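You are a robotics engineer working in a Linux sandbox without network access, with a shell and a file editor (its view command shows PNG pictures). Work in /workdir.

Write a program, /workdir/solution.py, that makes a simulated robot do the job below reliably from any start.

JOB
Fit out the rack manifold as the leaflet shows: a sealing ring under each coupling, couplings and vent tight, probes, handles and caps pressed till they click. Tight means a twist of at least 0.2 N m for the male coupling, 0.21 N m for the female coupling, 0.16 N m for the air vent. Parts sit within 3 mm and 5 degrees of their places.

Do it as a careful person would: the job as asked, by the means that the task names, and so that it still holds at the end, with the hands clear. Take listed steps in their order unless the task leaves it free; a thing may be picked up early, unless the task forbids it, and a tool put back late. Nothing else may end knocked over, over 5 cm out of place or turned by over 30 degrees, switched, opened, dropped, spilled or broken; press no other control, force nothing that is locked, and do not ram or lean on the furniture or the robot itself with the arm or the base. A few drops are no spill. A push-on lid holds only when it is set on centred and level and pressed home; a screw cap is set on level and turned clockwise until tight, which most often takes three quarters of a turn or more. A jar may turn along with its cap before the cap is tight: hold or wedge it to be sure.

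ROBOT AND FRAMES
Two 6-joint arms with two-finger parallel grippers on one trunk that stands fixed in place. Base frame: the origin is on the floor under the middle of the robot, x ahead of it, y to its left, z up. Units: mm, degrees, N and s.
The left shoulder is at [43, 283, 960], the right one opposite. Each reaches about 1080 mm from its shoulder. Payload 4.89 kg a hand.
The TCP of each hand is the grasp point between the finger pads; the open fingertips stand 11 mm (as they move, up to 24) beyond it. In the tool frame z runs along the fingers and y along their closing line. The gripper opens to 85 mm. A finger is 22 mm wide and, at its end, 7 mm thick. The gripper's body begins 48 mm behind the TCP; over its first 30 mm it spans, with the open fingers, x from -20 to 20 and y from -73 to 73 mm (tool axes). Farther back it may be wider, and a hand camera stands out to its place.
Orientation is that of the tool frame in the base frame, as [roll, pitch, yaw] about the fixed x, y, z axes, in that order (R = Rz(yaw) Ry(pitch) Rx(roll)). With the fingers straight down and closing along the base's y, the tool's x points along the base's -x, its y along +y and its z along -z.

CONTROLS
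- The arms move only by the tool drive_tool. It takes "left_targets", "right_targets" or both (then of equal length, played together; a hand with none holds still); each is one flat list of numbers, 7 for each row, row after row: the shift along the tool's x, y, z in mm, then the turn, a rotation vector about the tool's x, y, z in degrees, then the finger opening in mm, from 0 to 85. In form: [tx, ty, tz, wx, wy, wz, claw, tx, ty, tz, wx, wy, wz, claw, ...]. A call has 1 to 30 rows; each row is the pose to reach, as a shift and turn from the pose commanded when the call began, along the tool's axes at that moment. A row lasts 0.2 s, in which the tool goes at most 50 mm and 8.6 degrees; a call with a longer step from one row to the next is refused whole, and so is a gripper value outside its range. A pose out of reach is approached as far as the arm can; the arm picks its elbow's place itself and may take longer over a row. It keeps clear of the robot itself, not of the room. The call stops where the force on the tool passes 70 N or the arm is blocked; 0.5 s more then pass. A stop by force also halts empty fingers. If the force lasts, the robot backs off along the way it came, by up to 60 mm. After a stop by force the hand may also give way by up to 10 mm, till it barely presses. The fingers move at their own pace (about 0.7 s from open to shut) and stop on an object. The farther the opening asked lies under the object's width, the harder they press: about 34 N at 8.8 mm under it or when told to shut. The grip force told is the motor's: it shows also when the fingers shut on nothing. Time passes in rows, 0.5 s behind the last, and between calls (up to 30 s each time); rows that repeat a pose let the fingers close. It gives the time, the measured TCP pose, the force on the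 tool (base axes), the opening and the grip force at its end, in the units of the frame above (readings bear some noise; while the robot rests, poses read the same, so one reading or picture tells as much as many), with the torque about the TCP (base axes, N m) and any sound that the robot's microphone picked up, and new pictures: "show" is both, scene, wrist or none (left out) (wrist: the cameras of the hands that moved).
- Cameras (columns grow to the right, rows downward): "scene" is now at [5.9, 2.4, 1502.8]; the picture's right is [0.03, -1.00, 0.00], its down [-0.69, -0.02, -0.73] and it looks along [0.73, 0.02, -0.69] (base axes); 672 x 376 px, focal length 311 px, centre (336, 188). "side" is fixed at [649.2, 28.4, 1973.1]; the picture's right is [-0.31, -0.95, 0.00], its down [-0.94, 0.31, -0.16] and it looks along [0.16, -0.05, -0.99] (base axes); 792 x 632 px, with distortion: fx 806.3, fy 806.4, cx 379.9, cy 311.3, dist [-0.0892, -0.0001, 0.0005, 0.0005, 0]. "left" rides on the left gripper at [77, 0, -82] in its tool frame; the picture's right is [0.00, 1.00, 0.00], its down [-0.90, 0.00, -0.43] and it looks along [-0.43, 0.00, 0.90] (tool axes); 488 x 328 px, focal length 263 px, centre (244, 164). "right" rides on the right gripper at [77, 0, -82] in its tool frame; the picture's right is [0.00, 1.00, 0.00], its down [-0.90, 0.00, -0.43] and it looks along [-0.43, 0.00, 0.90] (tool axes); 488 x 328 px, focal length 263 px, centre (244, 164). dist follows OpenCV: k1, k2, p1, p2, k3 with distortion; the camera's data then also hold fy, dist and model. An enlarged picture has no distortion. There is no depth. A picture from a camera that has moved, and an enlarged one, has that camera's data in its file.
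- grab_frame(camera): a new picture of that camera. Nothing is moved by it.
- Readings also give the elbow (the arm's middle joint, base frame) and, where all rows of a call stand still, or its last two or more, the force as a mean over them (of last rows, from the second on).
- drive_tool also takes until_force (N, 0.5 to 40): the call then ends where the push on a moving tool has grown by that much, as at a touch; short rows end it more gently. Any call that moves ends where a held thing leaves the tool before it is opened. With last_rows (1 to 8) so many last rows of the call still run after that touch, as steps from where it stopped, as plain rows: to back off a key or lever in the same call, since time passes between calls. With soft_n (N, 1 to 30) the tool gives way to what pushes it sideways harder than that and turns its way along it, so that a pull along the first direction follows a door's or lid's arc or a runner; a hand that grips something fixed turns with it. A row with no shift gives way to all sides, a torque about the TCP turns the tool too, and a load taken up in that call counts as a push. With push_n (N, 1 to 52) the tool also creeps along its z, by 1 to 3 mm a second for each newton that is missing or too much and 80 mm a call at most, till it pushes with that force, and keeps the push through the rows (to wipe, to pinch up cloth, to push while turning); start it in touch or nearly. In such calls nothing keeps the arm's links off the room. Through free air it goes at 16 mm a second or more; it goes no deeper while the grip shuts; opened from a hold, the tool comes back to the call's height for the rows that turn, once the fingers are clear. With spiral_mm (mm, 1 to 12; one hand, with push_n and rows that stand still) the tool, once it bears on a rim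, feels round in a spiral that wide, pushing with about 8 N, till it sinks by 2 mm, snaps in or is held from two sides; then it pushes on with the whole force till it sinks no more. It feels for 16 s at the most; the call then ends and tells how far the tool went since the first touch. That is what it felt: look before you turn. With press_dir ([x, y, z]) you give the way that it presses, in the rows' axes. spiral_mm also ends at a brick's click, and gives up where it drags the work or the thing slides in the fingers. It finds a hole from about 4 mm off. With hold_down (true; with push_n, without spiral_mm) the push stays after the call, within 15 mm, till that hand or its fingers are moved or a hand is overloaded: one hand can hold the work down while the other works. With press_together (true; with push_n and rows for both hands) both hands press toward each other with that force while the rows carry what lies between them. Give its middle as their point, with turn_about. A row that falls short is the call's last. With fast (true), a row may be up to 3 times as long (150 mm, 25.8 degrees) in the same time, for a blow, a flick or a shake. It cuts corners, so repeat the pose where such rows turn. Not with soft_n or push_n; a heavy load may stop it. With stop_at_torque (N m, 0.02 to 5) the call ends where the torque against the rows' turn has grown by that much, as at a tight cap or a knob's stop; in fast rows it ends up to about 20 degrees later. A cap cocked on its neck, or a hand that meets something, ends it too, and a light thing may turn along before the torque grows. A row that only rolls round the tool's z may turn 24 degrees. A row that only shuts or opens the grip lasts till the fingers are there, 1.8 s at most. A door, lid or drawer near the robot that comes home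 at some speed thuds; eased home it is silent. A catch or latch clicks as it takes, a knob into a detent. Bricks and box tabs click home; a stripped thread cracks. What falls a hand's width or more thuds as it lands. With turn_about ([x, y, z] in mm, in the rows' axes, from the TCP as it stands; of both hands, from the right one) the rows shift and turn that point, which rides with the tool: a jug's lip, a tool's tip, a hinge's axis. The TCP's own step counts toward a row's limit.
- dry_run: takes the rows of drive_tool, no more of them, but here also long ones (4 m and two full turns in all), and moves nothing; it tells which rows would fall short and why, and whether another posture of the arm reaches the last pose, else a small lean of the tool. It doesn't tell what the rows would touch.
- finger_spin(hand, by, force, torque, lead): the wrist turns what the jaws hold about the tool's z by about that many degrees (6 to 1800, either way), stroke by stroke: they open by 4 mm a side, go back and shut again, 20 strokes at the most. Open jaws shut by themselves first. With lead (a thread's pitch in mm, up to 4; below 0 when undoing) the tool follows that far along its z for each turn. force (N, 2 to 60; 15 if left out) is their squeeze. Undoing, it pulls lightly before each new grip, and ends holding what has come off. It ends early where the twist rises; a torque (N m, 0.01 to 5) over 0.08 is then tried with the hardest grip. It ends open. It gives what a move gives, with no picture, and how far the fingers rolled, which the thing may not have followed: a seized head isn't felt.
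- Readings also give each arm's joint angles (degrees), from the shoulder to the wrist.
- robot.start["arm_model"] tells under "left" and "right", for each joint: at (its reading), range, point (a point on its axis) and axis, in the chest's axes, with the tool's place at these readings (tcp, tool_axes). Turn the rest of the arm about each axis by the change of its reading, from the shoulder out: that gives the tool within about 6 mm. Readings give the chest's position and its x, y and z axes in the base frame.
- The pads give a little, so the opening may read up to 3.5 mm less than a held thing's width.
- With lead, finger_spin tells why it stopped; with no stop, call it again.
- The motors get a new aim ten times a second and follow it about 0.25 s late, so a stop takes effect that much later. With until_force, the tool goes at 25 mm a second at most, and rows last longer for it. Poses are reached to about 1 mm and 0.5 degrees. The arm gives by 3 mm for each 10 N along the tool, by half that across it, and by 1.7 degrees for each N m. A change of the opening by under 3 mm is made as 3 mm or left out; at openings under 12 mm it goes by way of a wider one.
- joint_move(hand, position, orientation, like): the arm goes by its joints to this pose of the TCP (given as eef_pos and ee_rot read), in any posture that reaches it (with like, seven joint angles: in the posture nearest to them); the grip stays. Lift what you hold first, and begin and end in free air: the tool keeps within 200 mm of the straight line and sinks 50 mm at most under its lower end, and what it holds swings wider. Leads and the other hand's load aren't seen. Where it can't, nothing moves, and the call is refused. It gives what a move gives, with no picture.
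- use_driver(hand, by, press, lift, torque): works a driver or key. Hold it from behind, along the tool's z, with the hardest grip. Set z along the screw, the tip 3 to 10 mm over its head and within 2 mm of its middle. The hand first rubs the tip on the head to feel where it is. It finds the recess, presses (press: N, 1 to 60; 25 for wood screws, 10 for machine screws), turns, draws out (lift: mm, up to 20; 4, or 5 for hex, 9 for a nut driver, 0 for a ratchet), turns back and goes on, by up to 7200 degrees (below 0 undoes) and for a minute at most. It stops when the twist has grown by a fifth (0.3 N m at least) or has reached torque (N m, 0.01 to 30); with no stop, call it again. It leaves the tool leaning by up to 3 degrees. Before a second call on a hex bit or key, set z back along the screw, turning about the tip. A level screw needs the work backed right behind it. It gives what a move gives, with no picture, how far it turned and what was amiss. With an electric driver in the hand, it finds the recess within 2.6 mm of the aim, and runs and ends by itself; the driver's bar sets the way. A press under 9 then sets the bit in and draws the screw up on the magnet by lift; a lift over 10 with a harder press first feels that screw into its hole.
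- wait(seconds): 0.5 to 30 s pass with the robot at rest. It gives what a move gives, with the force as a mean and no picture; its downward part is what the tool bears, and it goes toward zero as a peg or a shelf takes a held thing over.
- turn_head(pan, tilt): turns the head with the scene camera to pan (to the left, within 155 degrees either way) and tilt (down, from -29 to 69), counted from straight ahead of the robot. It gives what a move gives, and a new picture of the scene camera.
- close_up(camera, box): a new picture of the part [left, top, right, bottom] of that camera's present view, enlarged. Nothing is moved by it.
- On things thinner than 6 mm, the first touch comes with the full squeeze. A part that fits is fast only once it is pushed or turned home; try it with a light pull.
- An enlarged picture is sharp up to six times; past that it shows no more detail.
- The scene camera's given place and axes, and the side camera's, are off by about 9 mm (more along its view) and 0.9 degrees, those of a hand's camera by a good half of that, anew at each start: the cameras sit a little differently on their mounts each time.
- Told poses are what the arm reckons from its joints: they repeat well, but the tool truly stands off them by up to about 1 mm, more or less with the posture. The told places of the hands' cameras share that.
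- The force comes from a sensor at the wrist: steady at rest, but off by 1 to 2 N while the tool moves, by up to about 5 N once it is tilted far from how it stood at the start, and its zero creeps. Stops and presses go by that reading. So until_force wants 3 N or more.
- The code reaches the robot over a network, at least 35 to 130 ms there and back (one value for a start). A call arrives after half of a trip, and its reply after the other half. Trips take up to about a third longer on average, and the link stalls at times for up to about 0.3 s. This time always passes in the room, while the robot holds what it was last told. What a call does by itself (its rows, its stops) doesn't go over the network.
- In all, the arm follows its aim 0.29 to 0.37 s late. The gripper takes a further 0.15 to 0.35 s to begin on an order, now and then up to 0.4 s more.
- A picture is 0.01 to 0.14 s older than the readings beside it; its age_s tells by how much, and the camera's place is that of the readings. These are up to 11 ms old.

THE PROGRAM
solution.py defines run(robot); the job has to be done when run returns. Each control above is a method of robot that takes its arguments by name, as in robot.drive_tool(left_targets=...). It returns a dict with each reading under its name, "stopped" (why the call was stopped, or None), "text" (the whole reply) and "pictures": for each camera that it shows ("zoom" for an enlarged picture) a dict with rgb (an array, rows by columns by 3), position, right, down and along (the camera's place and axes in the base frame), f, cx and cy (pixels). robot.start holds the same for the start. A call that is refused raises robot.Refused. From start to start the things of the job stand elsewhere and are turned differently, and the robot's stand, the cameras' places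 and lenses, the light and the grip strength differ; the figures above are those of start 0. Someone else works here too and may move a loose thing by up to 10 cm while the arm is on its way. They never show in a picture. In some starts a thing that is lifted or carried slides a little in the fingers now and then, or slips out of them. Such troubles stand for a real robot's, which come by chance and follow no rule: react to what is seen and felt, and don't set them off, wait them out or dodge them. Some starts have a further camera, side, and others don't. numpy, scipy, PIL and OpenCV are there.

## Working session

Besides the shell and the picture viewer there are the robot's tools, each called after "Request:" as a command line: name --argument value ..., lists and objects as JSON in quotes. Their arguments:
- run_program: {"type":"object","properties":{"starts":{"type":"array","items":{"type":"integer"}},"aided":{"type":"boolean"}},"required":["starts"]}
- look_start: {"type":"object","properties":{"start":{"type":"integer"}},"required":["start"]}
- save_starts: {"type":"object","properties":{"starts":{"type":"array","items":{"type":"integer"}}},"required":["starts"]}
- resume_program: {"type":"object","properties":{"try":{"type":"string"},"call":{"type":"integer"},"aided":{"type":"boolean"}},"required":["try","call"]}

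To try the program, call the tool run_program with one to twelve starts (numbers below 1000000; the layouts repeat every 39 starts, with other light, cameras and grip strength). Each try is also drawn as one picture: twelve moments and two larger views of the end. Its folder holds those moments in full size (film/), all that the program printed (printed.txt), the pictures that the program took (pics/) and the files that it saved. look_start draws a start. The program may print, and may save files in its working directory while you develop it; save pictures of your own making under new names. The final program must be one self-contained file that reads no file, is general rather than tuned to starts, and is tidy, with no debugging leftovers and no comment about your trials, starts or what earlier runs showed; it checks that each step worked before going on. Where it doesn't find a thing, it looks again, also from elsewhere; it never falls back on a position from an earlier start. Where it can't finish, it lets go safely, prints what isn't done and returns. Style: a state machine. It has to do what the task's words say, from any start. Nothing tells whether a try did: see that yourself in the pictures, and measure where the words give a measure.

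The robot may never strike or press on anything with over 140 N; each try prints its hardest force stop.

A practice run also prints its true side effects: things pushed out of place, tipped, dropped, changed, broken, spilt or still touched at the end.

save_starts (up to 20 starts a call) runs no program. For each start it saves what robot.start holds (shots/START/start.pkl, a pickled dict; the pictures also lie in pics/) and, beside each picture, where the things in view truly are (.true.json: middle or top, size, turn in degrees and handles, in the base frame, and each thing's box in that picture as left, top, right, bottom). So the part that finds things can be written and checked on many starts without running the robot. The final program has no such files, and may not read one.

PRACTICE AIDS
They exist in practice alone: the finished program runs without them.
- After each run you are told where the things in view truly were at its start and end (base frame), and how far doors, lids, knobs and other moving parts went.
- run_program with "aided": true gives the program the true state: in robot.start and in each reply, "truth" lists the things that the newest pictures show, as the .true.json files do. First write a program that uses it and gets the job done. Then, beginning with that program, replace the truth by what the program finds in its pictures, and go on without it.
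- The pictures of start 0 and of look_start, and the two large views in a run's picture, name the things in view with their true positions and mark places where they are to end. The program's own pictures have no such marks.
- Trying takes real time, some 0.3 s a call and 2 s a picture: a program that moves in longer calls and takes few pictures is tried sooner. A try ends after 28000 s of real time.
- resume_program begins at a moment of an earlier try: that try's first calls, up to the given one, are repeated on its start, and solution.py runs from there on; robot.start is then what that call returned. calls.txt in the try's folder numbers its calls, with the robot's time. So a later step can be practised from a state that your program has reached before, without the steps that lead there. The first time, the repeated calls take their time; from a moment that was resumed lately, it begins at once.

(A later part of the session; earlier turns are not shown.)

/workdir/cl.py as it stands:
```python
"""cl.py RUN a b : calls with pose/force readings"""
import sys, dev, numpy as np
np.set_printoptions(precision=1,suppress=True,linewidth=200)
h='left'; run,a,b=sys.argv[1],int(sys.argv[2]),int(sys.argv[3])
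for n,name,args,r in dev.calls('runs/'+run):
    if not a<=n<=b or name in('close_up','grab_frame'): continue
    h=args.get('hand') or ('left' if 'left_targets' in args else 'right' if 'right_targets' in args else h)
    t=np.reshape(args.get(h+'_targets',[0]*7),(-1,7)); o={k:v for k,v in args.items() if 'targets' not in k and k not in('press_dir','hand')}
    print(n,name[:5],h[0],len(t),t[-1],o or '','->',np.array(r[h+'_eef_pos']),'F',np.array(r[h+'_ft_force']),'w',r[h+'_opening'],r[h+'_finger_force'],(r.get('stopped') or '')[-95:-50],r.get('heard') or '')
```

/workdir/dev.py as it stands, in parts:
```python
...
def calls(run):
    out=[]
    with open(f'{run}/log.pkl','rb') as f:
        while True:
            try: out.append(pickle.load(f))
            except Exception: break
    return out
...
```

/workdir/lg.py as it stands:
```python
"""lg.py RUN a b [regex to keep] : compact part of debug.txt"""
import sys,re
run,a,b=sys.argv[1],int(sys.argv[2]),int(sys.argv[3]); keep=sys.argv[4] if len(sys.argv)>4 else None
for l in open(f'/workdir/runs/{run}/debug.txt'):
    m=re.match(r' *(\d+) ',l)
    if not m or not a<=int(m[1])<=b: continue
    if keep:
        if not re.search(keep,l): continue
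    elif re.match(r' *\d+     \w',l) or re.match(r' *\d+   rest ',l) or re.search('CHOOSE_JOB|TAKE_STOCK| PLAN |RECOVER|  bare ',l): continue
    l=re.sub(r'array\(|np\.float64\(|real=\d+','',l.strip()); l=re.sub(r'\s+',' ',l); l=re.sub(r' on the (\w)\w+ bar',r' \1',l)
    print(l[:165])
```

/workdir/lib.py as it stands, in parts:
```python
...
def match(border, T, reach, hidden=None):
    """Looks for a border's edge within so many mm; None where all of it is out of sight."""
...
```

```bash
cd /workdir && python3 lg.py 042_start107 1060 1135 | cut -c1-210 | head -30; echo ......; python3 lg.py 042_start107 1325 1545 | grep -v "cap end\|moves" | cut -c1-210 | head -70
```

```text
1062 pre-grasp red large cap q 0.86 seen 1.00 moved 1.2 turn 0.0
1067 grip red large cap width 31.6 of 32 force 39.1 tilt 0 cost 0.3 patch on pad [ 0. 0. -4.5] miss [-0.43 0.04 0.11]
1070 in hand red large cap q 0.23 near 0.58 far 0.71 shift 1.8 [-1.53 -0.72 -0.4 ] axis [0.43 0.15 0. ]
1074 in hand red large cap q 0.00 near 0.00 far 0.00 shift 0.6 [0.02 0.02 0.76] axis [-0. -0. -0.]
1079 lowered red large cap r left 5.7 of 10.5 [-0.06 -0.05] F [ 0.1 -0.3 1.8]
1082 FEEL_SEAT right red large cap r t=2020 
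1088 top red large cap r proud -4.1
1089 SETBACK FEEL_SEAT red large cap r | the red large cap r does not sit in its place
1089 SEARCH right t=2032 
1104 identify [748.33 40.4 745.92] [('red large cap', 0.77), 0.99))]
1104 cap end red large cap side -1 facing 0.98 ratio 1.19
1104 LOCATE left red large cap r t=2055 
1110 cap end red large cap side 1 facing 0.99 ratio 1.35
1110 located red large cap ([743.38, 39.51, 754.48]), [0.4 , 0.19, 0.9 ]), 0.61)
1110 moves left False None None
1110 moves right False None None
1110 moves left True None None
1110 moves right True None None
1110 SHIFT_MANIFOLD left t=2061 
1110 drag [ 90. -120. 0.] tilt 13 left [-66. 42. 46.91] []
1124 manifold score 0.54 [ 3.23 5.13 0. -0. -0. 2.91]
1124 LOCATE left red large cap r t=2114 
1132 cap end red large cap side 1 facing 0.96 ratio 2.48
1132 located red large cap ([740.36, 37.09, 749.06]), [0.63, 0.22, 0.75]), 0.56)
1132 moves left False 3.4 None
1132 MOVE_PART left t=2122 
1134 pre-grasp red large cap q 0.77 seen 1.00 moved 0.2 turn 16.5
1134 SETBACK MOVE_PART red large cap r | the red large cap is not where it was
1134 LOCATE left red large cap r t=2126 
......
1326 in hand blue large cap q 0.58 near 0.64 far 0.74 shift 0.5 [-0.07 -0.19 -0.58] axis [-0. 0. -0.]
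1329 lowered blue large cap s left 10.1 of 10.5 [0.11 0.35] F [ 0.5 -0.9 1. ]
1331 lowered blue large cap s left 7.0 of 10.5 [0.11 1.05] F [-0.3 -0.7 4.7]
1334 FEEL_SEAT right blue large cap s t=2408 
1340 top blue large cap s proud 8.4
1340 PRESS right t=2417 
1341 press 35 z 893.4 [ 0.9 0.5 35.8] [-0.4 0.5 0.9 0.2 1.5 -0. ]
1344 press 45 z 893.2 [ 2.2 1.5 44.6] [-0.12 0.71 2.1 -0.29 1.5 -0.3 ]
1347 press 52 z 892.7 [ 2.8 2.5 51.8] [-0.52 0.81 2.49 -0.41 2.3 0.2 ]
1353 SETBACK PRESS blue large cap s | the blue large cap s has not clicked
1354 FEEL_SEAT right blue large cap s t=2439 
1360 top blue large cap s proud 8.4
1360 PRESS right t=2448 
1361 press 35 z 893.2 [ 4.3 0.2 33.3] [-0.2 -0.2 1.1 -0.4 1.6 -0.3]
1364 press 45 z 892.9 [ 2.7 0. 43.9] [-0.4 0.41 2.4 0. 1.7 -0.01]
1368 press 52 z 892.8 [ 3.9 1. 50.8] [-0.6 0.8 1.9 0.3 2.1 0.09]
1375 SETBACK PRESS blue large cap s | the blue large cap s has not clicked
1376 FEEL_SEAT right blue large cap s t=2472 
1382 top blue large cap s proud 9.0
1382 PRESS right t=2480 
1383 press 35 z 893.6 [ 1.7 -0.4 35.5] [-0.89 -0.39 1.31 -0.3 1.8 0.1 ]
1387 press 45 z 893.3 [ 2.7 0.1 44.5] [-0.58 0.32 2.5 0.2 1.6 0.09]
1394 press 52 z 893.4 [ 5.5 0.3 51.1] [-1.17 0.2 1.92 -0. 1.8 0.1 ]
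1398 SETBACK PRESS blue large cap s | the blue large cap s has not clicked
1399 SPOT_MANIFOLD right t=2505 
1403 scene score 0.77
1403 SURVEY right t=2513 
1408 manifold score 0.56 [-3.41 8.56 0. -0. -0. 0.31]
1457 fixtures [('tray', [780., 281.]), 2), ('tray', [ 799., -279.]), 0), ('carton', [949., 504.]), -4), ('carton', [ 950., -520.]), 5), ('carton', [ 781., -530.]), -
1460 FEEL_SEAT right blue large cap s t=2599 
1465 top blue large cap s proud 9.3
1466 MOVE_PART right t=2611 
1468 pre-grasp blue large cap q 0.63 seen 1.00 moved 1.4 turn 0.0
1471 grip blue large cap width 31.6 of 32 force 39.1 tilt 0 cost 2.1 patch on pad [-0. 0. -6.] miss [-0.61 1.48 0.41]
1475 SETBACK MOVE_PART blue large cap s | the blue large cap is stuck
1475 LOCATE right blue large cap s t=2625 
1481 located blue large cap ([ 791.95, -130.07, 860.42]), [0.2 , 0.03, 0.98]), 0.73)
1481 MOVE_PART right t=2629 
1483 pre-grasp blue large cap q 0.75 seen 1.00 moved 0.4 turn 1.2
1486 grip blue large cap width 32.4 of 32 force 38.9 tilt 11 cost 2.5 patch on pad [ 6. 0. -6.] miss [-0.82 0.19 0.38]
1489 in hand blue large cap q 0.48 near 0.68 far 0.80 shift 1.4 [-1.38 -0.37 0.32] axis [-3.26 0.27 0.1 ]
1491 in hand blue large cap q 0.46 near 0.62 far 0.81 shift 1.4 [-2.11 -0.42 1.16] axis [-2.5 0.36 0.06]
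1493 set down blue large cap True dz 1.9 F [ 0.5 -0.2 2.1] tilt 0 [483.39 5.02 764.95]
1496 LOCATE right blue large cap s t=2654 
1502 located blue large cap ([482.34, 0.48, 747.42]), [-0., 0., 1.]), 0.92)
1502 FIT right t=2658 
1504 place blue large cap s [ 0.08 0.23 -0. ] q 0.82
1506 pre-grasp blue large cap q 0.99 seen 1.00 moved 0.4 turn 0.0
1512 grip blue large cap width 31.6 of 32 force 38.7 tilt 0 cost 0.2 patch on pad [ 0. 0. -4.5] miss [ 0.22 -0.57 -0.09]
1515 in hand blue large cap q 0.53 near 0.66 far 0.77 shift 0.7 [-0.17 -0.05 -0.75] axis [-0. 0. -0.]
1517 in hand blue large cap q 0.28 near 0.63 far 0.70 shift 1.8 [-0.09 -0.13 -2.2 ] axis [-0. 0. -0.]
1519 in hand blue large cap q 0.65 near 0.65 far 0.71 shift 0.1 [-0.09 -0.09 0.15] axis [-0. 0. -0.]
1523 lowered blue large cap s left 10.1 of 10.5 [-0.25 0.41] F [ 0.8 -0.1 0.9]
1525 lowered blue large cap s left 9.9 of 10.5 [-0.35 0.51] F [ 0.6 -0.1 3.2]
1526 heard snap
1526 lowered blue large cap s left 0.7 of 10.5 [-1.45 0.61] F [-0.1 0.1 2.5] it sank and bears again, or i
1529 FEEL_SEAT right blue large cap s t=2700 
1535 top blue large cap s proud 0.3
1535 PRESS right t=2710 
1536 CHECK_HOME right t=2711 
1539 top blue large cap s proud -0.0
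1540 FINISH right t=2719 
```

```bash
cd /workdir && cat src/m_mounting.py
```

```text
# ---------------------------------------------------------------------------
# Working on the manifold
# ---------------------------------------------------------------------------

ABSENT = -3.0


def spare_reach(arm, points):
    """How many mm farther the arm could reach with its fingers down at working height over these points."""
    tools = shifted(fingers_down((0, 0, arm.world.level + 165)), np.asarray(points) * (1, 1, 0))
    return arm.model.solve(tools)[1]


@dataclass
class Drag:
    """The hand takes a bar at the grip, tips the manifold by the tilt, a motion in the base frame, and shifts it."""
    arm: Arm
    grip: np.ndarray
    tilt: np.ndarray
    shift: np.ndarray
    in_the_way: list


def bar_grips(arms, failed):
    """The arms and poses in which one of the bars can be taken, leaving out the places on it that have failed."""
    world = arms[0].world
    M = world.manifold.pose
    places = [(x, y, 24 + finger_tip(36)) for x in (-119, -66, 6, 63, 113) for y in BAR_Y.values()]
    poses = [fingers_down(apply(M, place), side * M[:3, 1]) for place in places for side in (1, -1)
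             if all(norm(place - other) > 10 for other in failed)]
    ways = [(arm, shifted(T, np.outer((0, 60), EZ))) for arm in arms for T in poses]
    return [(arm, way[0]) for arm, way in ways
            if arm.model.reaches(way, 10).all() and arm.room(way, 54, world.known(), spacing=6.0).min() > 3]


def tilts(manifold, grips):
    """The ways to tip the manifold over an edge of its feet, as (other edge's rise, motion, grips that bear it)."""
    corners, middle = apply(manifold.pose, FOOTPRINT), manifold.pose[:3, 3]
    for first, second, third, _ in (np.roll(corners, k, 0) for k in range(4)):
        edge, inward = second - first, third - second
        bearing_grips = []
        for arm, T in grips:
            lever, weight_lever = (T[:3, 3] - first) @ unit(inward), (middle - first) @ unit(inward)
            if lever > weight_lever + 30:
                foot = middle + (middle - T[:3, 3]) * weight_lever / (lever - weight_lever)
                bearing_grips += [(arm, T)] * bool(-0.15 < (foot - first) @ edge / (edge @ edge) < 1.15)
        for rise in (30, 55, 75) if bearing_grips else ():
            R = turn(edge, math.degrees(math.asin(rise / norm(inward))))
            tilt = pose(first - R @ first, R)
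            if apply(tilt @ manifold.pose, manifold.shape.corners)[:, 2].min() > first[2] - 0.5:
                yield rise, tilt, bearing_grips


def stages(T, tilt, shift):
    """The poses that this one passes while the manifold is tipped, shifted and let down."""
    tipping = np.array([blend(T, tilt @ T, share) for share in (0, 0.3, 0.6)])
    return np.concatenate([tipping, shifted(tilt @ T, np.outer(np.linspace(0, 1, 12), shift)), shifted(tipping, shift)])


def drag_grip(grips, tilt, shift):
    """The grip out of these that turns the manifold least in this motion, as (lever, arm, pose), or None."""
    def lever(arm, T):
        return abs(np.cross(T[:3, 3] - arm.world.manifold.pose[:3, 3], unit(shift))[2])

    for arm, T in sorted(grips, key=lambda grip: lever(*grip) + 3 * grip[0].effort(grip[1])):
        way = np.concatenate([stages(T, tilt, shift)[[3, 9, 14, 15]], [shifted(T, shift + 60 * EZ)]])
        if arm.model.reaches(way, 10).all() and arm.room(way, 54, arm.world.fixtures).min() > 3:
            return lever(arm, T), arm, T
    return None


def plan_drag(arms, ports, trapped, failed):
    """The easiest drag that leaves these ports within reach and a part that is trapped by the manifold in the open."""
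    world = arms[0].world
    manifold, shifts, grips = world.manifold, level_shifts(180, 10.0), bar_grips(arms, failed)
    places = np.array([world.place(port) for port in ports]) + shifts[:, None]
    spare = np.max([spare_reach(arm, places) for arm in arms], 0).min(1)
    costs = norm(shifts) + 8 * np.clip(28 - spare, 0, 40)
    skins = {thing: apply(thing.pose, thing.shape.skin(6.0 if isinstance(thing, Part) else 15.0))
             for thing in world.fixtures + world.loose() if thing.pose is not None}
    for part in (part for part in world.loose() if part in skins):
        costs += 1.2 * np.minimum(40 - world.gaps(part.middle - shifts, [manifold], 40.0), 30)
    ways = [(0, np.eye(4), grips)]
    if trapped:
        room = world.gaps(skins[trapped] - shifts[:, None], [manifold], 60.0).min(1)
        costs += np.where(room > 30, 3 * (60 - room), np.inf)
        ways += tilts(manifold, grips)
    else:
        costs[spare < 12] = np.inf
    tolls = {thing: 300 if thing is trapped else 60 if isinstance(thing, Part) else 1000 for thing in skins}
    needed = {thing: min(world.gaps(skin, [manifold]).min() - 0.5, 4.0) for thing, skin in skins.items()}
    options = [(costs[k] + 1.5 * rise, shifts[k], *way) for k in np.argsort(costs)[:250] for rise, *way in ways]
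    best, bound = None, math.inf
    for cost, shift, tilt, usable in sorted(options, key=lambda option: option[0]):
        if cost >= bound:
            break
        relative, met = manifold.pose @ np.linalg.inv(stages(manifold.pose, tilt, shift)), []
        for thing in sorted(skins, key=tolls.get, reverse=True):
            if cost < bound and world.gaps(carried(relative, skins[thing]), [manifold], 5.0).min() < needed[thing]:
                cost, met = cost + tolls[thing], met + [thing]
        grip = drag_grip(usable, tilt, shift) if cost < bound else None
        if grip and cost + grip[0] / 2 < bound:
            in_the_way = [part for part in met if part in world.parts and part is not trapped]
            best, bound = Drag(*grip[1:], tilt, shift, in_the_way), cost + grip[0] / 2
    if best is None:
        raise Setback("there is no way to shift the manifold")
    return best


def drag_manifold(drag):
    """Carries the drag out and measures where the manifold has got to."""
    arm, T, is_tipped = drag.arm, drag.grip, not np.allclose(drag.tilt, np.eye(4))
    manifold, before = arm.world.manifold, arm.world.manifold.middle
    arm.travel(shifted(T, 60 * EZ), 54)
    if arm.feel(T, 7, 5.0):
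        raise Upset("the fingers met something on their way to the bar")
    arm.set_claw(26)
    if arm.reading("finger_force") > 6:
        if is_tipped:
            arm.feel(shifted(drag.tilt @ T, 4 * EZ), 35, 4.0)
        start = arm.pose[:3, 3]
        arm.feel(shifted(arm.aim, drag.shift), 35, 4.0)
        moved = (arm.pose[:3, 3] - start) * (1, 1, 0)
        if is_tipped:
            arm.feel(shifted(T, moved), 35, 3.0)
        arm.world.move_manifold(shifted(manifold.pose, moved))
    arm.set_claw(54)
    arm.rise(65)
    find_manifold(arm)
    if norm(manifold.middle - before) < norm(drag.shift) / 4:
        raise Setback("the manifold did not come along")


def sight_place(arm, job, eyes):
    """Looks at the job's place; returns the view and how far off the place lies, or None if it doesn't show."""
    world, port = arm.world, job.port
    centre = world.place(port)
    if job.kind in CAPS or job.kind is HANDLE:
        valve = Thing("valve", VALVE, world.manifold.pose @ pose((port.x, port.y, 0)))
        carrier = job.needs.part if job.kind in CAPS else valve
        view = arm.look(carrier.middle, 200, 70, eyes, [carrier])
        sights = [(view, hidden_from(view, carrier.middle, world.known(carrier, world.manifold)))]
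        T, quality = find_upright(carrier.shape, carrier.pose, sights, 8, (0, 20, 40) if job.kind in CAPS else (0,))
        at = centre + T[:3, 3] - carrier.pose[:3, 3]
    else:
        view = arm.look(centre, 190, 2 * port.rims[1][0] + 24, eyes, [job.part])
        others = world.known(world.manifold, job.part, job.needs and job.needs.part)
        at, quality = find_rims(view, centre, port.rims, 7, hidden_from(view, centre, others))
    if DEBUG: log('  place', job, at - centre, 'q %.2f' % quality)
    return view, (at - centre) * (1, 1, 0) if quality > 0.3 else None


def locate_place(arm, job):
    """Corrects the manifold's position by a look at the job's place; a large correction needs a second look."""
    world, eyes, offsets = arm.world, [], [np.zeros(3)]
    for _ in range(3):
        view, offset = sight_place(arm, job, eyes)
        eyes.append(view.eye)
        if offset is not None:
            if norm(offset) < 2.5 or any(norm(offset - other) < 1.5 for other in offsets):
                world.move_manifold(shifted(world.manifold.pose, offset))
                return view
            offsets.append(offset)
    raise Upset(f"the place for the {job} is not where it was")


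def find_ring(world, job, view):
    """The pose of a ring that lies in or on this job's port and how far off its middle it is, or None and infinity."""
    seat, rings = world.manifold.pose @ job.seat, [part for part in world.parts if part.kind is job.kind]
    sights = [(view, hidden_from(view, seat[:3, 3], world.known(world.manifold, *rings)))]
    T, quality = find_upright(rings[0].shape, seat, sights, 14)
    offset = norm((T - seat)[:2, 3])
    if DEBUG: log('  ring', (T - seat)[:3, 3], 'q %.2f' % quality)
    return (T, offset) if quality > (0.15 if offset < RING_PLAY else 0.3) else (None, math.inf)


def insert(arm, job, part):
    """Lowers the held part into its place, feeling for the opening if it meets the rim."""
    world, hold = arm.world, part.kind.holds[0]
    for _ in range(3):
        grip = inverse(arm.load.pose)
        fit = best_fit(arm, part, hold, grip, seats_of(world, job, hold, grip), arm.aim)
        if fit is None:
            raise Setback(f"there is no room to fit the {job}")
        T = fit[0]
        arm.travel(shifted(T, (job.depth + 16) * EZ))
        if not measure_load(arm, part):
            break
    else:
        raise Setback(f"the {part.name} keeps sliding in the fingers")
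    if job.kind in RINGS:
        arm.settle(shifted(T, 3 * EZ))
        arm.feel(shifted(arm.aim, -5 * EZ), 3, 1.0)
        if DEBUG: log('  lowered', job, (arm.pose - T)[:3, 3])
        return
    arm.settle(shifted(T, (job.depth + 6) * EZ))
    arm.feel(shifted(arm.aim, -(job.depth + 8) * EZ), 4, 1.0)
    stop = None
    for spiral in ({}, {"spiral_mm": 4}, {"spiral_mm": 6}, None):
        left = arm.pose[2, 3] - T[2, 3]
        if DEBUG: log('  lowered', job, 'left %.1f of %.1f' % (left, job.depth), (arm.pose - T)[:2, 3], 'F', arm.force, (stop or '')[30:60])
        if left < (2.5 if job.kind is PROBE and not arm.link.has_clicked else -4.0):
            break
        if left < (job.depth - 1.2 if stop else 0.68 * job.depth):
            dragged = (arm.pose - T)[:3, 3] * (1, 1, 0)
            world.move_manifold(shifted(world.manifold.pose, dragged * (norm(dragged) > 3 and not stop)))
            return
        if spiral is not None:
            stop = arm.push(10, 2 if spiral else 5, **spiral)
    arm.rise(job.depth + 15)
    raise Setback(f"the {job} does not go in")


def grip_in_place(arm, job, proud):
    """Sets the open fingers round a part that stands in its port."""
    world, part, hold = arm.world, job.part, job.kind.holds[0]
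    seats = shifted(world.manifold.pose @ job.seat, proud * EZ) @ spins(10)
    fit = best_fit(arm, part, hold, top_grips(part, job.kind.tips)[0], seats, arm.aim)
    if fit is None:
        raise Setback(f"there is no room to take hold of the {job}")
    arm.travel(shifted(fit[0], 45 * EZ), hold.width + 12)
    if arm.feel(fit[0], 7, 5.0):
        raise Setback(f"the fingers met something on their way to the {job}")


def screw_home(arm, job):
    """Turns the part between the fingers until the twist says it is tight; a second try first undoes it a little."""
    if job.tries > 1:
        arm.act("finger_spin", by=-540, force=25, lead=-job.pitch)
    for _ in range(3):
        stop = arm.act("finger_spin", by=1800, force=25, torque=job.torque, lead=job.pitch)["stopped"]
        if DEBUG: log('  spin', stop, arm.link.readings.get('fingers rolled'), arm.link.readings.get('strokes'), 'z %.1f' % arm.pose[2, 3], 'open', arm.opening)
        if stop:
            break
    arm.set_claw(job.kind.holds[0].width + 14)
    arm.rise(40)
    if "torque" not in (stop or ""):
        raise Setback(f"the {job} does not get tight")


def fingertips_at_home(arm, job):
    """The pose in which the closed fingertips rest on the job's part once it is home."""
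    height = 20.0 if job.kind is HANDLE else job.part.shape.high[2]
    T = fingertips_on(arm, apply(arm.world.manifold.pose @ job.seat, height * EZ))
    if T is None:
        raise Setback(f"the fingertips do not reach the {job}")
    return T


def touch_top(arm, job):
    """Sets the closed fingertips on the part; returns how far it stands proud, under ABSENT if it isn't there."""
    T = fingertips_at_home(arm, job)
    arm.travel(shifted(T, (job.depth + 12) * EZ), 0)
    proud = touch_down(arm, T, job.depth + 4)
    if DEBUG: log('  top', job, 'proud %.1f' % proud)
    return proud


def press_home(arm, job):
    """Presses on with the fingertips, harder and harder, until the part clicks or they slip off it."""
    for force in (15, 25, 35, 45, 52) if job.kind is PROBE else (35, 45, 52):
        if arm.link.has_clicked or arm.press(force):
            return
```

```bash
cd /workdir && cat hv.py | head -20; python3 hv.py 042_start107 1070 1074 1110 1326; python3 cl.py 042_start107 1067 1083 | cut -c1-200
```

```text
"""hv.py RUN n n n...: pictures at these call numbers, with the in-hand model (yellow=fit) if kept"""
from dev import *
import sys
run='runs/'+sys.argv[1]; ns=[int(a) for a in sys.argv[2:]]
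K={}
with open(run+'/keep.pkl','rb') as f:
    while True:
        try: k=pickle.load(f); K[k[1]]=k
        except Exception: break
C=calls(run); fs=sorted([f for f in glob.glob(run+'/pics/*.png') if not os.path.basename(f).startswith('000')],key=lambda f:int(os.path.basename(f).split('_')[0]))
pic={}; i=0
for n,name,kw,r in C:
    if name=='start': continue
    for c in r.get('pictures',{}):
        while i<len(fs) and not fs[i].endswith(f'_{c}.png'): i+=1
        if i<len(fs): pic[n]=fs[i]; i+=1
ims=[]
for n in ns:
    m=max(k for k in pic if k<=n); im=np.array(Image.open(pic[m]).convert('RGB'))
    if m in K:
1067 drive r 2 [ 0.  0.  0.  0.  0.  0. 23.]  -> [ 767.5 -362.3  776.5] F [ 0.3 -0.1  0.8] w 31.6 39.1  
1068 drive r 3 [ -0.1   0.2 -10.1  -0.3   0.1  -0.5  23. ] {'until_force': 10} -> [ 767.8 -362.4  786.5] F [ 0.6 -0.1  0.6] w 31.6 39.2  
1069 drive r 3 [  0.  -0. -50.  -0.   0.   0.  23.]  -> [ 767.7 -362.4  836. ] F [ 0.5 -0.2  0.4] w 31.6 39.1  
1071 drive r 17 [-409.   130.6  -63.3    0.3    0.5  -45.6   23. ]  -> [666.7  54.7 900.6] F [0.6 0.2 0.9] w 30.4 26.3  
1072 wait r 1 [0 0 0 0 0 0 0] {'seconds': 0.5} -> [666.7  54.7 900.6] F [0.1 0.  1. ] w 30.4 26.4  
1073 drive r 2 [ 1.1 -2.4  0.9  0.   0.   0.  23. ]  -> [668.7  54.7 899.3] F [-0.3  0.   0.6] w 30.4 26.2  
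1075 drive r 2 [-0.1  0.  10.   0.   0.   0.  23. ]  -> [668.7  54.8 890.1] F [ 0.4 -0.3  0.4] w 30.4 26.0  
1076 drive r 2 [-0.1 -0.4  0.2  0.   0.1  0.2 23. ]  -> [668.6  55.7 889.3] F [0.5 0.  0.3] w 30.4 26.4  
1077 drive r 2 [ 0.3 -0.2 -0.2  0.   0.1  0.2 23. ]  -> [669.8  55.9 889.2] F [ 0.7 -0.3  0.4] w 30.4 25.9  
1078 drive r 2 [-0.   0.4 -0.3  0.   0.1 -0.  23. ]  -> [668.9  55.7 889.9] F [ 0.5 -0.3  0.7] w 30.4 26.2  
1079 drive r 19 [-0.2  0.  18.5  0.   0.   0.  23. ] {'until_force': 4} -> [669.2  55.4 878.9] F [ 0.1 -0.3  1.8] w 30.4 26.2  much as was asked; the commanded pose now li 
1080 drive r 2 [ 0.   0.   0.   0.   0.   0.  40.4]  -> [669.2  55.4 878.9] F [ 0.5 -0.3  1.2] w 40.6 0.1  
1081 drive r 2 [ 0.1 -0.  -8.   0.   0.   0.  40.4]  -> [669.3  55.5 886.7] F [ 0.6 -0.3  0.2] w 40.6 0.0  
1082 drive r 2 [  0.2  -0.  -13.    0.    0.    0.   40.4]  -> [669.3  55.4 899.8] F [ 0.2 -0.5  0.8] w 40.6 0.1  
1083 drive r 4 [-1.5 -0.5 -8.8 -0.1 -0.7 -4.2  0. ]  -> [668.7  56.2 908.8] F [ 0.1 -0.5  0.2] w 0.0 29.4  
```

View /workdir/pics/m1.png

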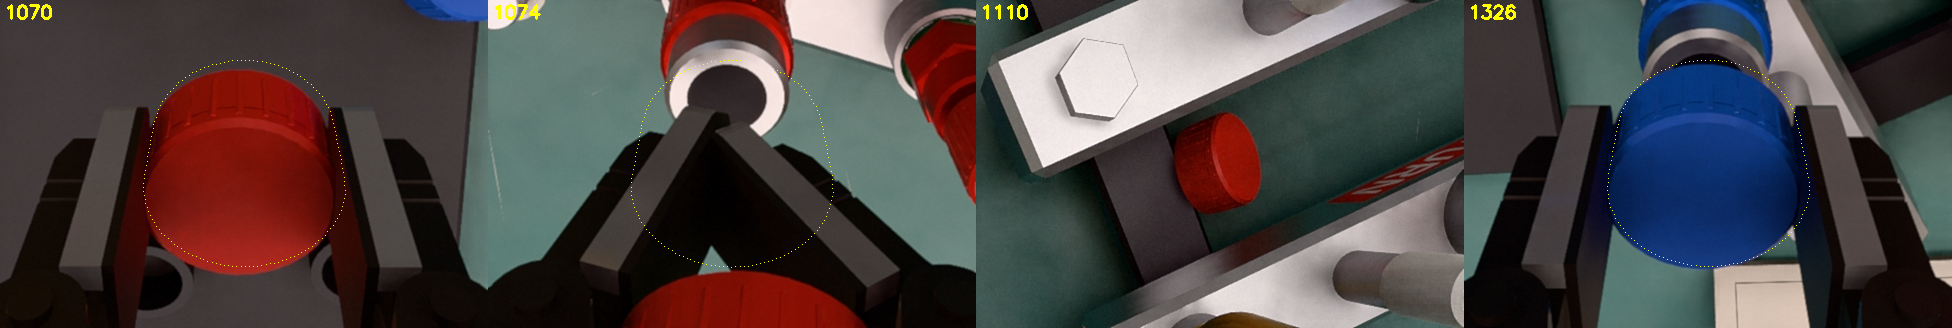

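```bash
cd /workdir && cat > t40.py <<'E'
import glob,re,collections
D=collections.defaultdict(list)
for f in sorted(glob.glob('runs/0[2-4]*/debug.txt')):
    r=f.split('/')[1]
    if int(r[:3])<27: continue
    for l in open(f):
        m=re.match(r'\s*(\d+)\s+in hand \w+ (.*?) q (\S+) near (\S+) far (\S+)',l)
        if m: D[m[2]].append((max(float(m[4]),float(m[5])),r,int(m[1])))
for k,v in D.items():
    v.sort(); print(k,len(v),'p2 %.2f'%v[len(v)//50][0],[(q,r[:3]+r[9:],n) for q,r,n in v[:6]])
E
python3 t40.py
cat > t41.py <<'E'
import glob,re,collections
for kind in ('large cap','small cap'):
  R=[]
  for f in sorted(glob.glob('runs/0[2-4]*/debug.txt')):
    r=f.split('/')[1]
    if int(r[:3])<27: continue
    cur=[]
    for l in open(f):
        m=re.match(r'\s*(\d+)\s+lowered \w+ '+kind+r'.*left (\S+) of',l)
        if m: cur.append(float(m[2]))
        m=re.match(r'\s*(\d+)\s+top \w+ '+kind+r'.*proud (\S+)',l)
        if m and cur: R.append((cur,float(m[2]),r[:3]+r[9:],int(m[1]))); cur=[]
  print(kind,len(R)); 
  print(collections.Counter((len(c),round(c[-1]),round(p)) for c,p,_,_ in R).most_common(40))
  print([x for x in R if x[1]>(6.5 if kind=='large cap' else 9) or x[1]<-2])
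E
python3 t41.py
```

```text
small ring 305 p2 0.72 [(0.69, '042101', 310), (0.7, '02747', 269), (0.71, '03044', 277), (0.71, '03575', 251), (0.71, '039137', 280), (0.72, '02741', 262)]
large ring 325 p2 0.73 [(0.63, '042100', 363), (0.67, '039129', 324), (0.71, '03684', 584), (0.71, '039131', 404), (0.71, '039136', 404), (0.72, '042107', 347)]
male coupling 618 p2 0.27 [(0.19, '042101', 620), (0.21, '039126', 470), (0.22, '03044', 438), (0.22, '039130', 510), (0.23, '039137', 546), (0.25, '042102', 439)]
female coupling 570 p2 0.28 [(0.02, '02752', 645), (0.12, '02752', 643), (0.21, '03057', 538), (0.22, '042102', 563), (0.23, '03575', 524), (0.25, '02752', 587)]
air vent 288 p2 0.20 [(0.19, '039137', 846), (0.2, '03051', 687), (0.2, '03051', 689), (0.2, '03053', 711), (0.2, '03581', 921), (0.2, '039137', 848)]
probe 398 p2 0.13 [(0.09, '03579', 827), (0.1, '039130', 797), (0.1, '042100', 726), (0.12, '02748', 825), (0.12, '039126', 817), (0.12, '039128', 762)]
handle 640 p2 0.41 [(0.25, '03042', 1135), (0.31, '03042', 1137), (0.35, '03575', 928), (0.35, '03575', 1002), (0.37, '03044', 941), (0.38, '03051', 2013)]
small cap 384 p2 0.55 [(0.42, '02740', 1113), (0.51, '03045', 1083), (0.51, '039136', 1206), (0.52, '02740', 1115), (0.52, '03057', 1045), (0.52, '03586', 1342)]
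large cap 358 p2 0.45 [(0.0, '042107', 1074), (0.14, '039128', 1180), (0.14, '039128', 1182), (0.42, '042104', 1268), (0.43, '03044', 1197), (0.43, '042104', 1200)]
large cap 124
[((2, 1, 1), 23), ((1, 1, 1), 11), ((2, 2, 1), 10), ((3, 1, 1), 9), ((3, 1, 2), 7), ((1, 2, 1), 7), ((1, 1, 2), 6), ((3, 2, 1), 6), ((2, 1, 2), 5), ((2, 2, 2), 3), ((2, 0, 1), 2), ((2, 3, 2), 2), ((2, 3, 1), 2), ((1, 0, 1), 2), ((1, 6, 1), 2), ((1, 2, 2), 2), ((3, 1, 0), 2), ((1, 5, 2), 1), ((2, 3, 6), 1), ((1, 7, 5), 1), ((2, 1, 5), 1), ((2, 4, 6), 1), ((3, 0, 1), 1), ((3, 6, 10), 1), ((2, 7, 1), 1), ((3, 0, 0), 1), ((3, 2, 2), 1), ((3, -2, 1), 1), ((3, -1, 1), 1), ((3, 3, 1), 1), ((1, 7, 2), 1), ((2, 6, 2), 1), ((3, 6, 12), 1), ((2, 6, 1), 1), ((1, 6, -4), 1), ((2, 7, 8), 1), ((1, 7, 6), 1), ((2, 6, 9), 1), ((2, 5, 1), 1), ((3, 5, 8), 1)]
[([13.1, 9.1, 6.3], 9.6, '03057', 1183), ([12.6, 11.9, 6.1], 11.8, '042102', 1181), ([5.7], -4.1, '042107', 1088), ([10.1, 7.0], 8.4, '042107', 1340), ([9.6, 6.5], 8.7, '042109', 1422), ([9.9, 8.0, 5.2], 8.5, '042110', 1320)]
small cap 121
[((1, 1, 1), 23), ((3, 1, 1), 19), ((2, 1, 1), 12), ((3, 2, 1), 8), ((2, 6, 1), 6), ((1, 2, 1), 6), ((2, 3, 1), 6), ((2, 4, 1), 4), ((1, 1, 2), 4), ((2, 7, 1), 4), ((2, 5, 1), 4), ((3, 0, 0), 3), ((2, 2, 1), 3), ((3, 1, 2), 2), ((2, -1, 1), 2), ((2, 10, 1), 2), ((2, 4, 2), 1), ((2, 8, 11), 1), ((2, 9, 1), 1), ((3, 0, 2), 1), ((1, -1, 1), 1), ((1, 10, 1), 1), ((3, -1, 2), 1), ((3, 7, 1), 1), ((2, 8, 1), 1), ((2, 1, 2), 1), ((3, -1, 1), 1), ((3, 4, 1), 1), ((3, 3, 1), 1)]
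[([14.7, 8.5], 10.8, '03042', 1205)]
```

```bash
cd /workdir && cat > t42.py <<'E'
from dev import *
import sys
for run in sys.argv[1:]:
    C=calls('runs/'+run)
    for n,name,kw,r in C:
        s=r.get('stopped') if isinstance(r,dict) else None
        if s and ('70' in s or 'overload' in s or 'blocked' in s): print(run,n,name,{k:v for k,v in kw.items() if 'targets' not in k},s[:160])
E
python3 t42.py 042_start100 042_start102 035_start81 030_start54; sed -n 1,400p src/h_arm.py | sed -n '/^class Arm/,$p'
```

```text
042_start100 746 drive_tool {'push_n': 25, 'press_dir': [0.0008726578695463115, 0.0026179849062864355, 0.9999961923043875], 'soft_n': 1} stopped in row 6 (left hand): the force on the tool passed its limit at 70 N (the readings are from after the stop); the commanded pose is now the measured one
042_start102 780 drive_tool {'push_n': 25, 'press_dir': [5.659769893201148e-19, -0.0034906514152236367, 0.9999939076577906], 'soft_n': 1} stopped in row 5 (left hand): the force on the tool passed its limit at 70 N (the readings are from after the stop); the commanded pose is now the measured one
035_start81 1085 drive_tool {'push_n': 35, 'press_dir': [-0.006981260297961553, 0.00698109016957277, 0.9999512620046522], 'soft_n': 1} stopped in row 7 (left hand): the force on the tool passed its limit at 70 N (the readings are from after the stop); the commanded pose is now the measured one
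030_start54 815 drive_tool {'push_n': 25, 'press_dir': [-0.001745328365898308, 0.00174532570761188, 0.9999969538288951], 'soft_n': 1} stopped in row 6 (left hand): the force on the tool passed its limit at 70 N (the readings are from after the stop); the commanded pose is now the measured one
class Arm:
    """The aim is the commanded pose. The arm's own reckoning is corrected by an offset and, for each span, a height."""

    ROW_MM, ROW_DEGREES, ROWS = 46.0, 8.2, 30
    GIVE = 0.3

    def __init__(self, link, name, world):
        self.link, self.name, self.world = link, name, world
        self.load, self.grip_width, self.lead = None, 0.0, 0.0
        self.offset, self.heights = np.zeros(2), {}
        self.sign = 1.0 if name == "left" else -1.0
        self.model = Kinematics(link.readings["arm_model"][name], np.array(link.readings["chest position"]))
        self.base = self.model.base * self.model.mirror
        self.aim, self.claw = self.pose, min(self.opening, 85.0)
        self.camera = HandCamera(link, self)

    def reading(self, what):
        return np.array(self.link.readings[f"{self.name}_{what}"], float)

    @property
    def pose(self):
        rotation = Rotation.from_euler("xyz", self.reading("ee_rot"), degrees=True)
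        return self.corrected(pose(self.reading("eef_pos"), rotation.as_matrix()))

    def span(self, point):
        return norm((point - self.base)[..., :2])

    def inward(self, T):
        return unit((self.base - T[:3, 3]) * (1, 1, 0))

    def corrected(self, T, sign=1.0):
        """A pose of the arm's own reckoning in the common frame, or with the other sign the reverse."""
        height = np.interp(self.span(T[:3, 3]), *zip(*sorted(self.heights.items()))) if self.heights else 0.0
        return shifted(T, sign * np.r_[self.offset, height])

    def correct(self, point, shift):
        """Learns that the hand stands this much off its reckoning at this point."""
        told = self.corrected(self.aim, -1)
        self.offset = self.offset + shift[:2]
        self.heights[self.span(point)] = self.corrected(pose(point))[2, 3] - point[2] + shift[2]
        self.aim = self.corrected(told)

    @property
    def opening(self):
        return float(self.reading("opening"))

    @property
    def force(self):
        return self.reading("ft_force")

    def act(self, control, **arguments):
        """A control that moves the hand by itself."""
        reply = self.link.call(control, hand=self.name, **arguments)
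        self.aim, self.claw = self.pose, min(self.opening, 85.0)
        return reply

    def astray(self):
        """Whether the hand's position, and whether its turn, differ from the aim by more than the arm gives."""
        miss, give = untwist(inverse(self.aim) @ self.pose), self.GIVE * max(norm(self.force) - 3, 0)
        return norm(miss[:3]) > 2.0 + give + self.lead, norm(miss[3:]) > 1.0 + give

    def drive(self, poses, claw=None, **options):
        """Plays these poses as rows; returns why they were stopped, or None."""
        self.claw = self.claw if claw is None else float(np.clip(claw, 0, 85))
        poses = list(poses)
        while True:
            rows = [untwist(inverse(self.corrected(self.aim, -1)) @ self.corrected(p, -1)) for p in poses[:self.ROWS]]
            count = next((k for k, row in enumerate(rows) if k and norm(row[3:]) > 150), len(rows))
            targets = np.c_[rows[:count], np.full(count, self.claw)].ravel().tolist()
            stop = self.link.call("drive_tool", **{f"{self.name}_targets": targets}, **options)["stopped"]
            self.aim, poses = poses[count - 1], poses[count:]
            self.lead *= norm(rows[count - 1][:3]) < 12
            if stop:
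                self.aim = self.pose
                return stop
            if "push_n" in options:
                self.aim = pose(self.pose[:3, 3] - self.GIVE * options["push_n"] * EZ, self.aim[:3, :3])
                return None
            if any(self.astray()):
                self.rest()
                goal, (shifted_off, turned_off) = self.aim, self.astray()
                self.aim = pose((self.pose if shifted_off else goal)[:3, 3],
                                (self.pose if turned_off else goal)[:3, :3])
                if len(self.rows_to(self.aim, goal, 15.0)) > 1:
                    return "it fell short of its goal"
            if not poses:
                return None
            poses = self.rows_to(self.aim, poses[0]) + poses[1:]

    def play(self, rows, claw=None):
        """Rows through free air, until the hand rests at the last of them."""
        goal = rows[-1]
        for _ in range(3):
            stop = self.drive(rows + [goal], claw)
            if stop:
                trouble = Upset if "force" in stop or "blocked" in stop else Setback
                raise trouble(f"the {self.name} arm was stopped: {stop}")
            if np.allclose(self.aim, goal):
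                return
            rows = self.rows_to(self.aim, goal)
        raise Setback(f"the {self.name} arm does not reach its goal")

    def push(self, force, rows=5, **options):
        """Presses straight down with this force, then eases off; returns why it was stopped, or None."""
        stop = self.drive([self.aim] * rows, push_n=force, press_dir=(-self.aim[2, :3]).tolist(), **options)
        if not stop:
            self.drive([shifted(self.aim, self.GIVE * force * EZ)])
        return stop

    def press(self, force):
        """Presses down and lifts off again; returns why it was stopped, or None.

        It gives way sideways, since the arm's bending would push the work outward.
        """
        start = self.pose
        stop = self.drive([self.aim] * 8, push_n=force, press_dir=(-self.aim[2, :3]).tolist(), soft_n=1)
        if not stop:
            self.aim = shifted(self.pose, force * (0.1 * self.inward(start) - 0.5 * EZ))
        if DEBUG: log('  press', force, 'z %.1f' % self.pose[2, 3], self.force, untwist(inverse(start) @ self.pose))
        lifted = shifted(start, (self.pose[2, 3] - start[2, 3] + 2) * EZ)
        self.drive([lifted] * 3)
        self.aim = self.pose
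        self.settle(lifted)
        return stop

    def rows_to(self, start, goal, step=ROW_MM):
        change = untwist(inverse(start) @ goal)
        count = math.ceil(max(norm(change[:3]) / step, norm(change[3:]) / self.ROW_DEGREES, 1) - 0.01)
        return [start @ twist(change * k / count) for k in range(1, count + 1)]

    def rows_through(self, goals, step=ROW_MM):
        rows = [self.aim]
        for goal in goals:
            rows += self.rows_to(rows[-1], goal, step)
        return rows[1:]

    def glide(self, *goals, claw=None, step=ROW_MM):
        self.play(self.rows_through(goals, step), claw)

    def swing(self, start, goal):
        """Poses from start to goal with the joints moving evenly."""
        first, last = self.model.solve(start)[0], self.model.solve(goal)[0]
        change = untwist(inverse(start) @ goal)
        count = math.ceil(max(norm(change[:3]) / self.ROW_MM, norm(change[3:]) / self.ROW_DEGREES, 1))
        while True:
            rows = [self.model.forward(first + (last - first) * k / count) for k in range(count + 1)]
            steps = np.array([untwist(inverse(a) @ b) for a, b in zip(rows, rows[1:])])
            excess = max(norm(steps[:, :3]).max() / self.ROW_MM, norm(steps[:, 3:]).max() / self.ROW_DEGREES)
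            if excess <= 1:
                return rows[1:]
            count = max(count + 1, int(count * excess))

    def settle(self, goal):
        """Goes to the goal and works the arm's slack out as far as it can, by giving the aim a lead."""
        if norm(self.aim[:3, 3] - goal[:3, 3]) > 0.01:
            self.glide(goal)
        for _ in range(3):
            miss = untwist(inverse(self.pose) @ goal)
            if norm(miss[:3]) > 0.5 or norm(miss[3:]) > 0.5:
                self.lead += 0.5 * norm(miss[:3])
                self.play([self.aim @ twist(0.5 * miss)])

    def feel(self, goal, force, step=4.0):
        """Goes toward the goal until it touches something; tells whether it did."""
        start = self.aim
        stop = self.drive(self.rows_to(start, goal, step), until_force=force)
        if stop and "force" not in stop:
            raise Setback(f"the {self.name} arm was stopped: {stop}")
        if stop and "row's line" in stop:
            way = goal[:3, 3] - start[:3, 3]
            self.aim = blend(start, goal, (self.pose[:3, 3] - start[:3, 3]) @ way / (way @ way))
        return bool(stop)

    def over(self, height):
        """The pose this much over the aim; where the arm's reach ends, it lies a little inward."""
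        T = shifted(self.aim, height * EZ)
        return shifted(T, np.clip(3 - self.model.solve(T)[1], 0, height / 2) * self.inward(T))

    def rise(self, height, step=25.0):
        self.glide(self.over(height), step=step)

    def within_reach(self, T):
        """The pose drawn toward the arm's base until the arm reaches it."""
        poses = shifted(T, np.outer(np.arange(0, 300, 3.0), self.inward(T)))
        return poses[self.model.reaches(poses, 15).argmax()]

    def set_claw(self, opening):
        self.drive([self.aim] * 2, opening)
        return self.opening

    def rest(self):
        self.link.call("wait", seconds=0.5)

    def room(self, poses, opening, things, load=None, spacing=14.0, fingers=True, table=True):
        """The least distance of the arm, its hand and a load from the table and the things, for each pose."""
        shapes = [hand_shape(), link_shape(round(opening))] + [finger_shape(round(opening))] * fingers
        points = [shape.skin(spacing) for shape in shapes]
        points += [apply(load.pose, load.shape.skin(spacing / 2))] if load else []
        placed = carried(poses, np.vstack(points))
        joints = self.model.solve(poses)[2]
        along = np.array([(1, 0, 0, 0), (0, 1, 0, 0), (0, 0, 1, 0),
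                          (0, 0, 0.8, 0.2), (0, 0, 0.6, 0.4), (0, 0, 0.3, 0.7)])
        links = self.world.clearance(along @ joints, things, 95.0) - 68
        hand = (self.world.clearance if table else self.world.gaps)(placed, things)
        return np.minimum(hand.min(-1), links.min(-1))

    def lifted(self, T):
        """Poses within reach over this one, from the lowest up."""
        for height in (0, 50, 100, 170, 260):
            options = [shifted(T, height * EZ + back * self.inward(T)) for back in (0, 30, 70, 130) if back <= height]
            yield from itertools.islice((option for option in options if self.model.reaches(option, 4, 1)), 1)

    def route(self, start, goal, opening):
        """Rows from start to goal that keep clear of everything, or None."""
        things = self.world.known()
        room = lambda rows: self.room(rows, opening, things, self.load, 22.0).min()
        ends = []
        for T in (start, goal):
            least = min(room([T]) - 1.5, 4.0)
            ends.append([top for top in self.lifted(T) if room(self.rows_to(T, top, 8.0)) > least] or [T])
        for a, b in sorted(itertools.product(*ends), key=lambda ab: ab[0][2, 3] + ab[1][2, 3]):
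            rows = self.swing(a, b)
            halves = [blend(p, q, 0.5) for p, q in zip([a] + rows, rows)]
            needed = 18.0 if len(rows) > 3 else min(18.0, room([a, b]) - 2)
            if self.model.reaches(np.array(rows), 2, 1).all() and room(rows + halves) > needed:
                up = self.rows_to(start, a) + [a] if norm(a[:3, 3] - start[:3, 3]) > 1 else []
                down = [b] + self.rows_to(b, goal) if norm(b[:3, 3] - goal[:3, 3]) > 1 else []
                return up + rows + down
        return None

    def travel(self, goal, claw=None):
        """Goes to a free pose by a way that touches nothing."""
        opening = max(self.opening, claw or 0.0)
        rows = self.route(self.aim, goal, opening)
        if rows is None:
            home = fingers_down((520, 300 * self.sign, self.world.level + 300))
            legs = self.route(self.aim, home, opening), self.route(home, goal, opening)
            if None in legs:
                raise Setback(f"no free way for the {self.name} arm")
            rows = legs[0] + legs[1]
        self.play(rows + [goal] * 2, claw)
        if norm(self.force) > 14:
            raise Upset(f"the {self.name} hand has come to bear on something")

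    def park(self):
        goal = fingers_down((400, 600 * self.sign, self.world.level + 270))
        if norm(self.pose[:3, 3] - goal[:3, 3]) > 20:
            self.travel(goal, None if self.load else 85)

    def effort(self, poses, start=None):
        """Roughly the seconds that it takes to get to these poses."""
        start = self.aim if start is None else start
        turned = abs(self.model.solve(poses)[0] - self.model.solve(start)[0]).max(-1)
        return np.maximum(turned / 40, norm(np.asarray(poses)[..., :3, 3] - start[:3, 3]) / 230)

    def vantage(self, point, distance, apart_from=(), ignoring=()):
        """A pose from which the camera looks down at the point, well apart from the given eyes."""
        camera = self.camera.in_tool @ self.camera.mount
        out = unit((point - self.base) * (1, 1, 0))
        leans = [turn(np.cross(out, EZ), a) @ turn(out, b) for a, b in
                 ((0, 0), (-12, 0), (12, 0), (25, 0), (38, 0), (0, 18), (0, -18), (25, 18), (25, -18))]
        turns = np.array([lean @ frame(-EZ, heading(yaw)) for lean in leans for yaw in range(0, 360, 30)])
        aims = unit([(u, v, 1) for u in (-0.3, 0, 0.3) for v in (-0.25, -0.05)])
        rays = np.einsum("nij,aj->nai", turns @ camera[:3, :3], aims).reshape(-1, 3)
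        poses = np.tile(np.eye(4), (len(rays), 1, 1))
        poses[:, :3, :3] = np.repeat(turns, len(aims), 0)
        poses[:, :3, 3] = point - rays * distance - poses[:, :3, :3] @ camera[:3, 3]
        cost = (np.degrees(np.arccos(-rays[:, 2])) / 16) ** 2 + self.effort(poses)
        for eye in apart_from:
            cost += (np.maximum(32 - np.degrees(np.arccos((rays @ unit(point - eye)).clip(-1, 1))), 0) / 4) ** 2
        things = self.world.known(*ignoring)
        lines = point - rays[:, None] * np.arange(15, 130, 8.0)[:, None]
        cost += 0.5 * np.maximum(16 - self.world.gaps(lines, things).min(1), 0)
        for k in np.argsort(np.where(self.model.reaches(poses, 12), cost, np.inf))[:60]:
            if self.model.reaches(poses[k], 12) and self.room([poses[k]], 85, self.world.known(), self.load, 22.0) > 12:
                return poses[k]
        raise Setback(f"the {self.name} arm finds no place to look from")

    def look(self, point, distance, height, apart_from=(), ignoring=()):
        """Goes and takes a picture that covers this many mm round the point."""
        goal = self.vantage(point, distance, apart_from, ignoring)
        self.travel(goal, None if self.load else 85)
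        return self.camera.close_up(point, height)
```

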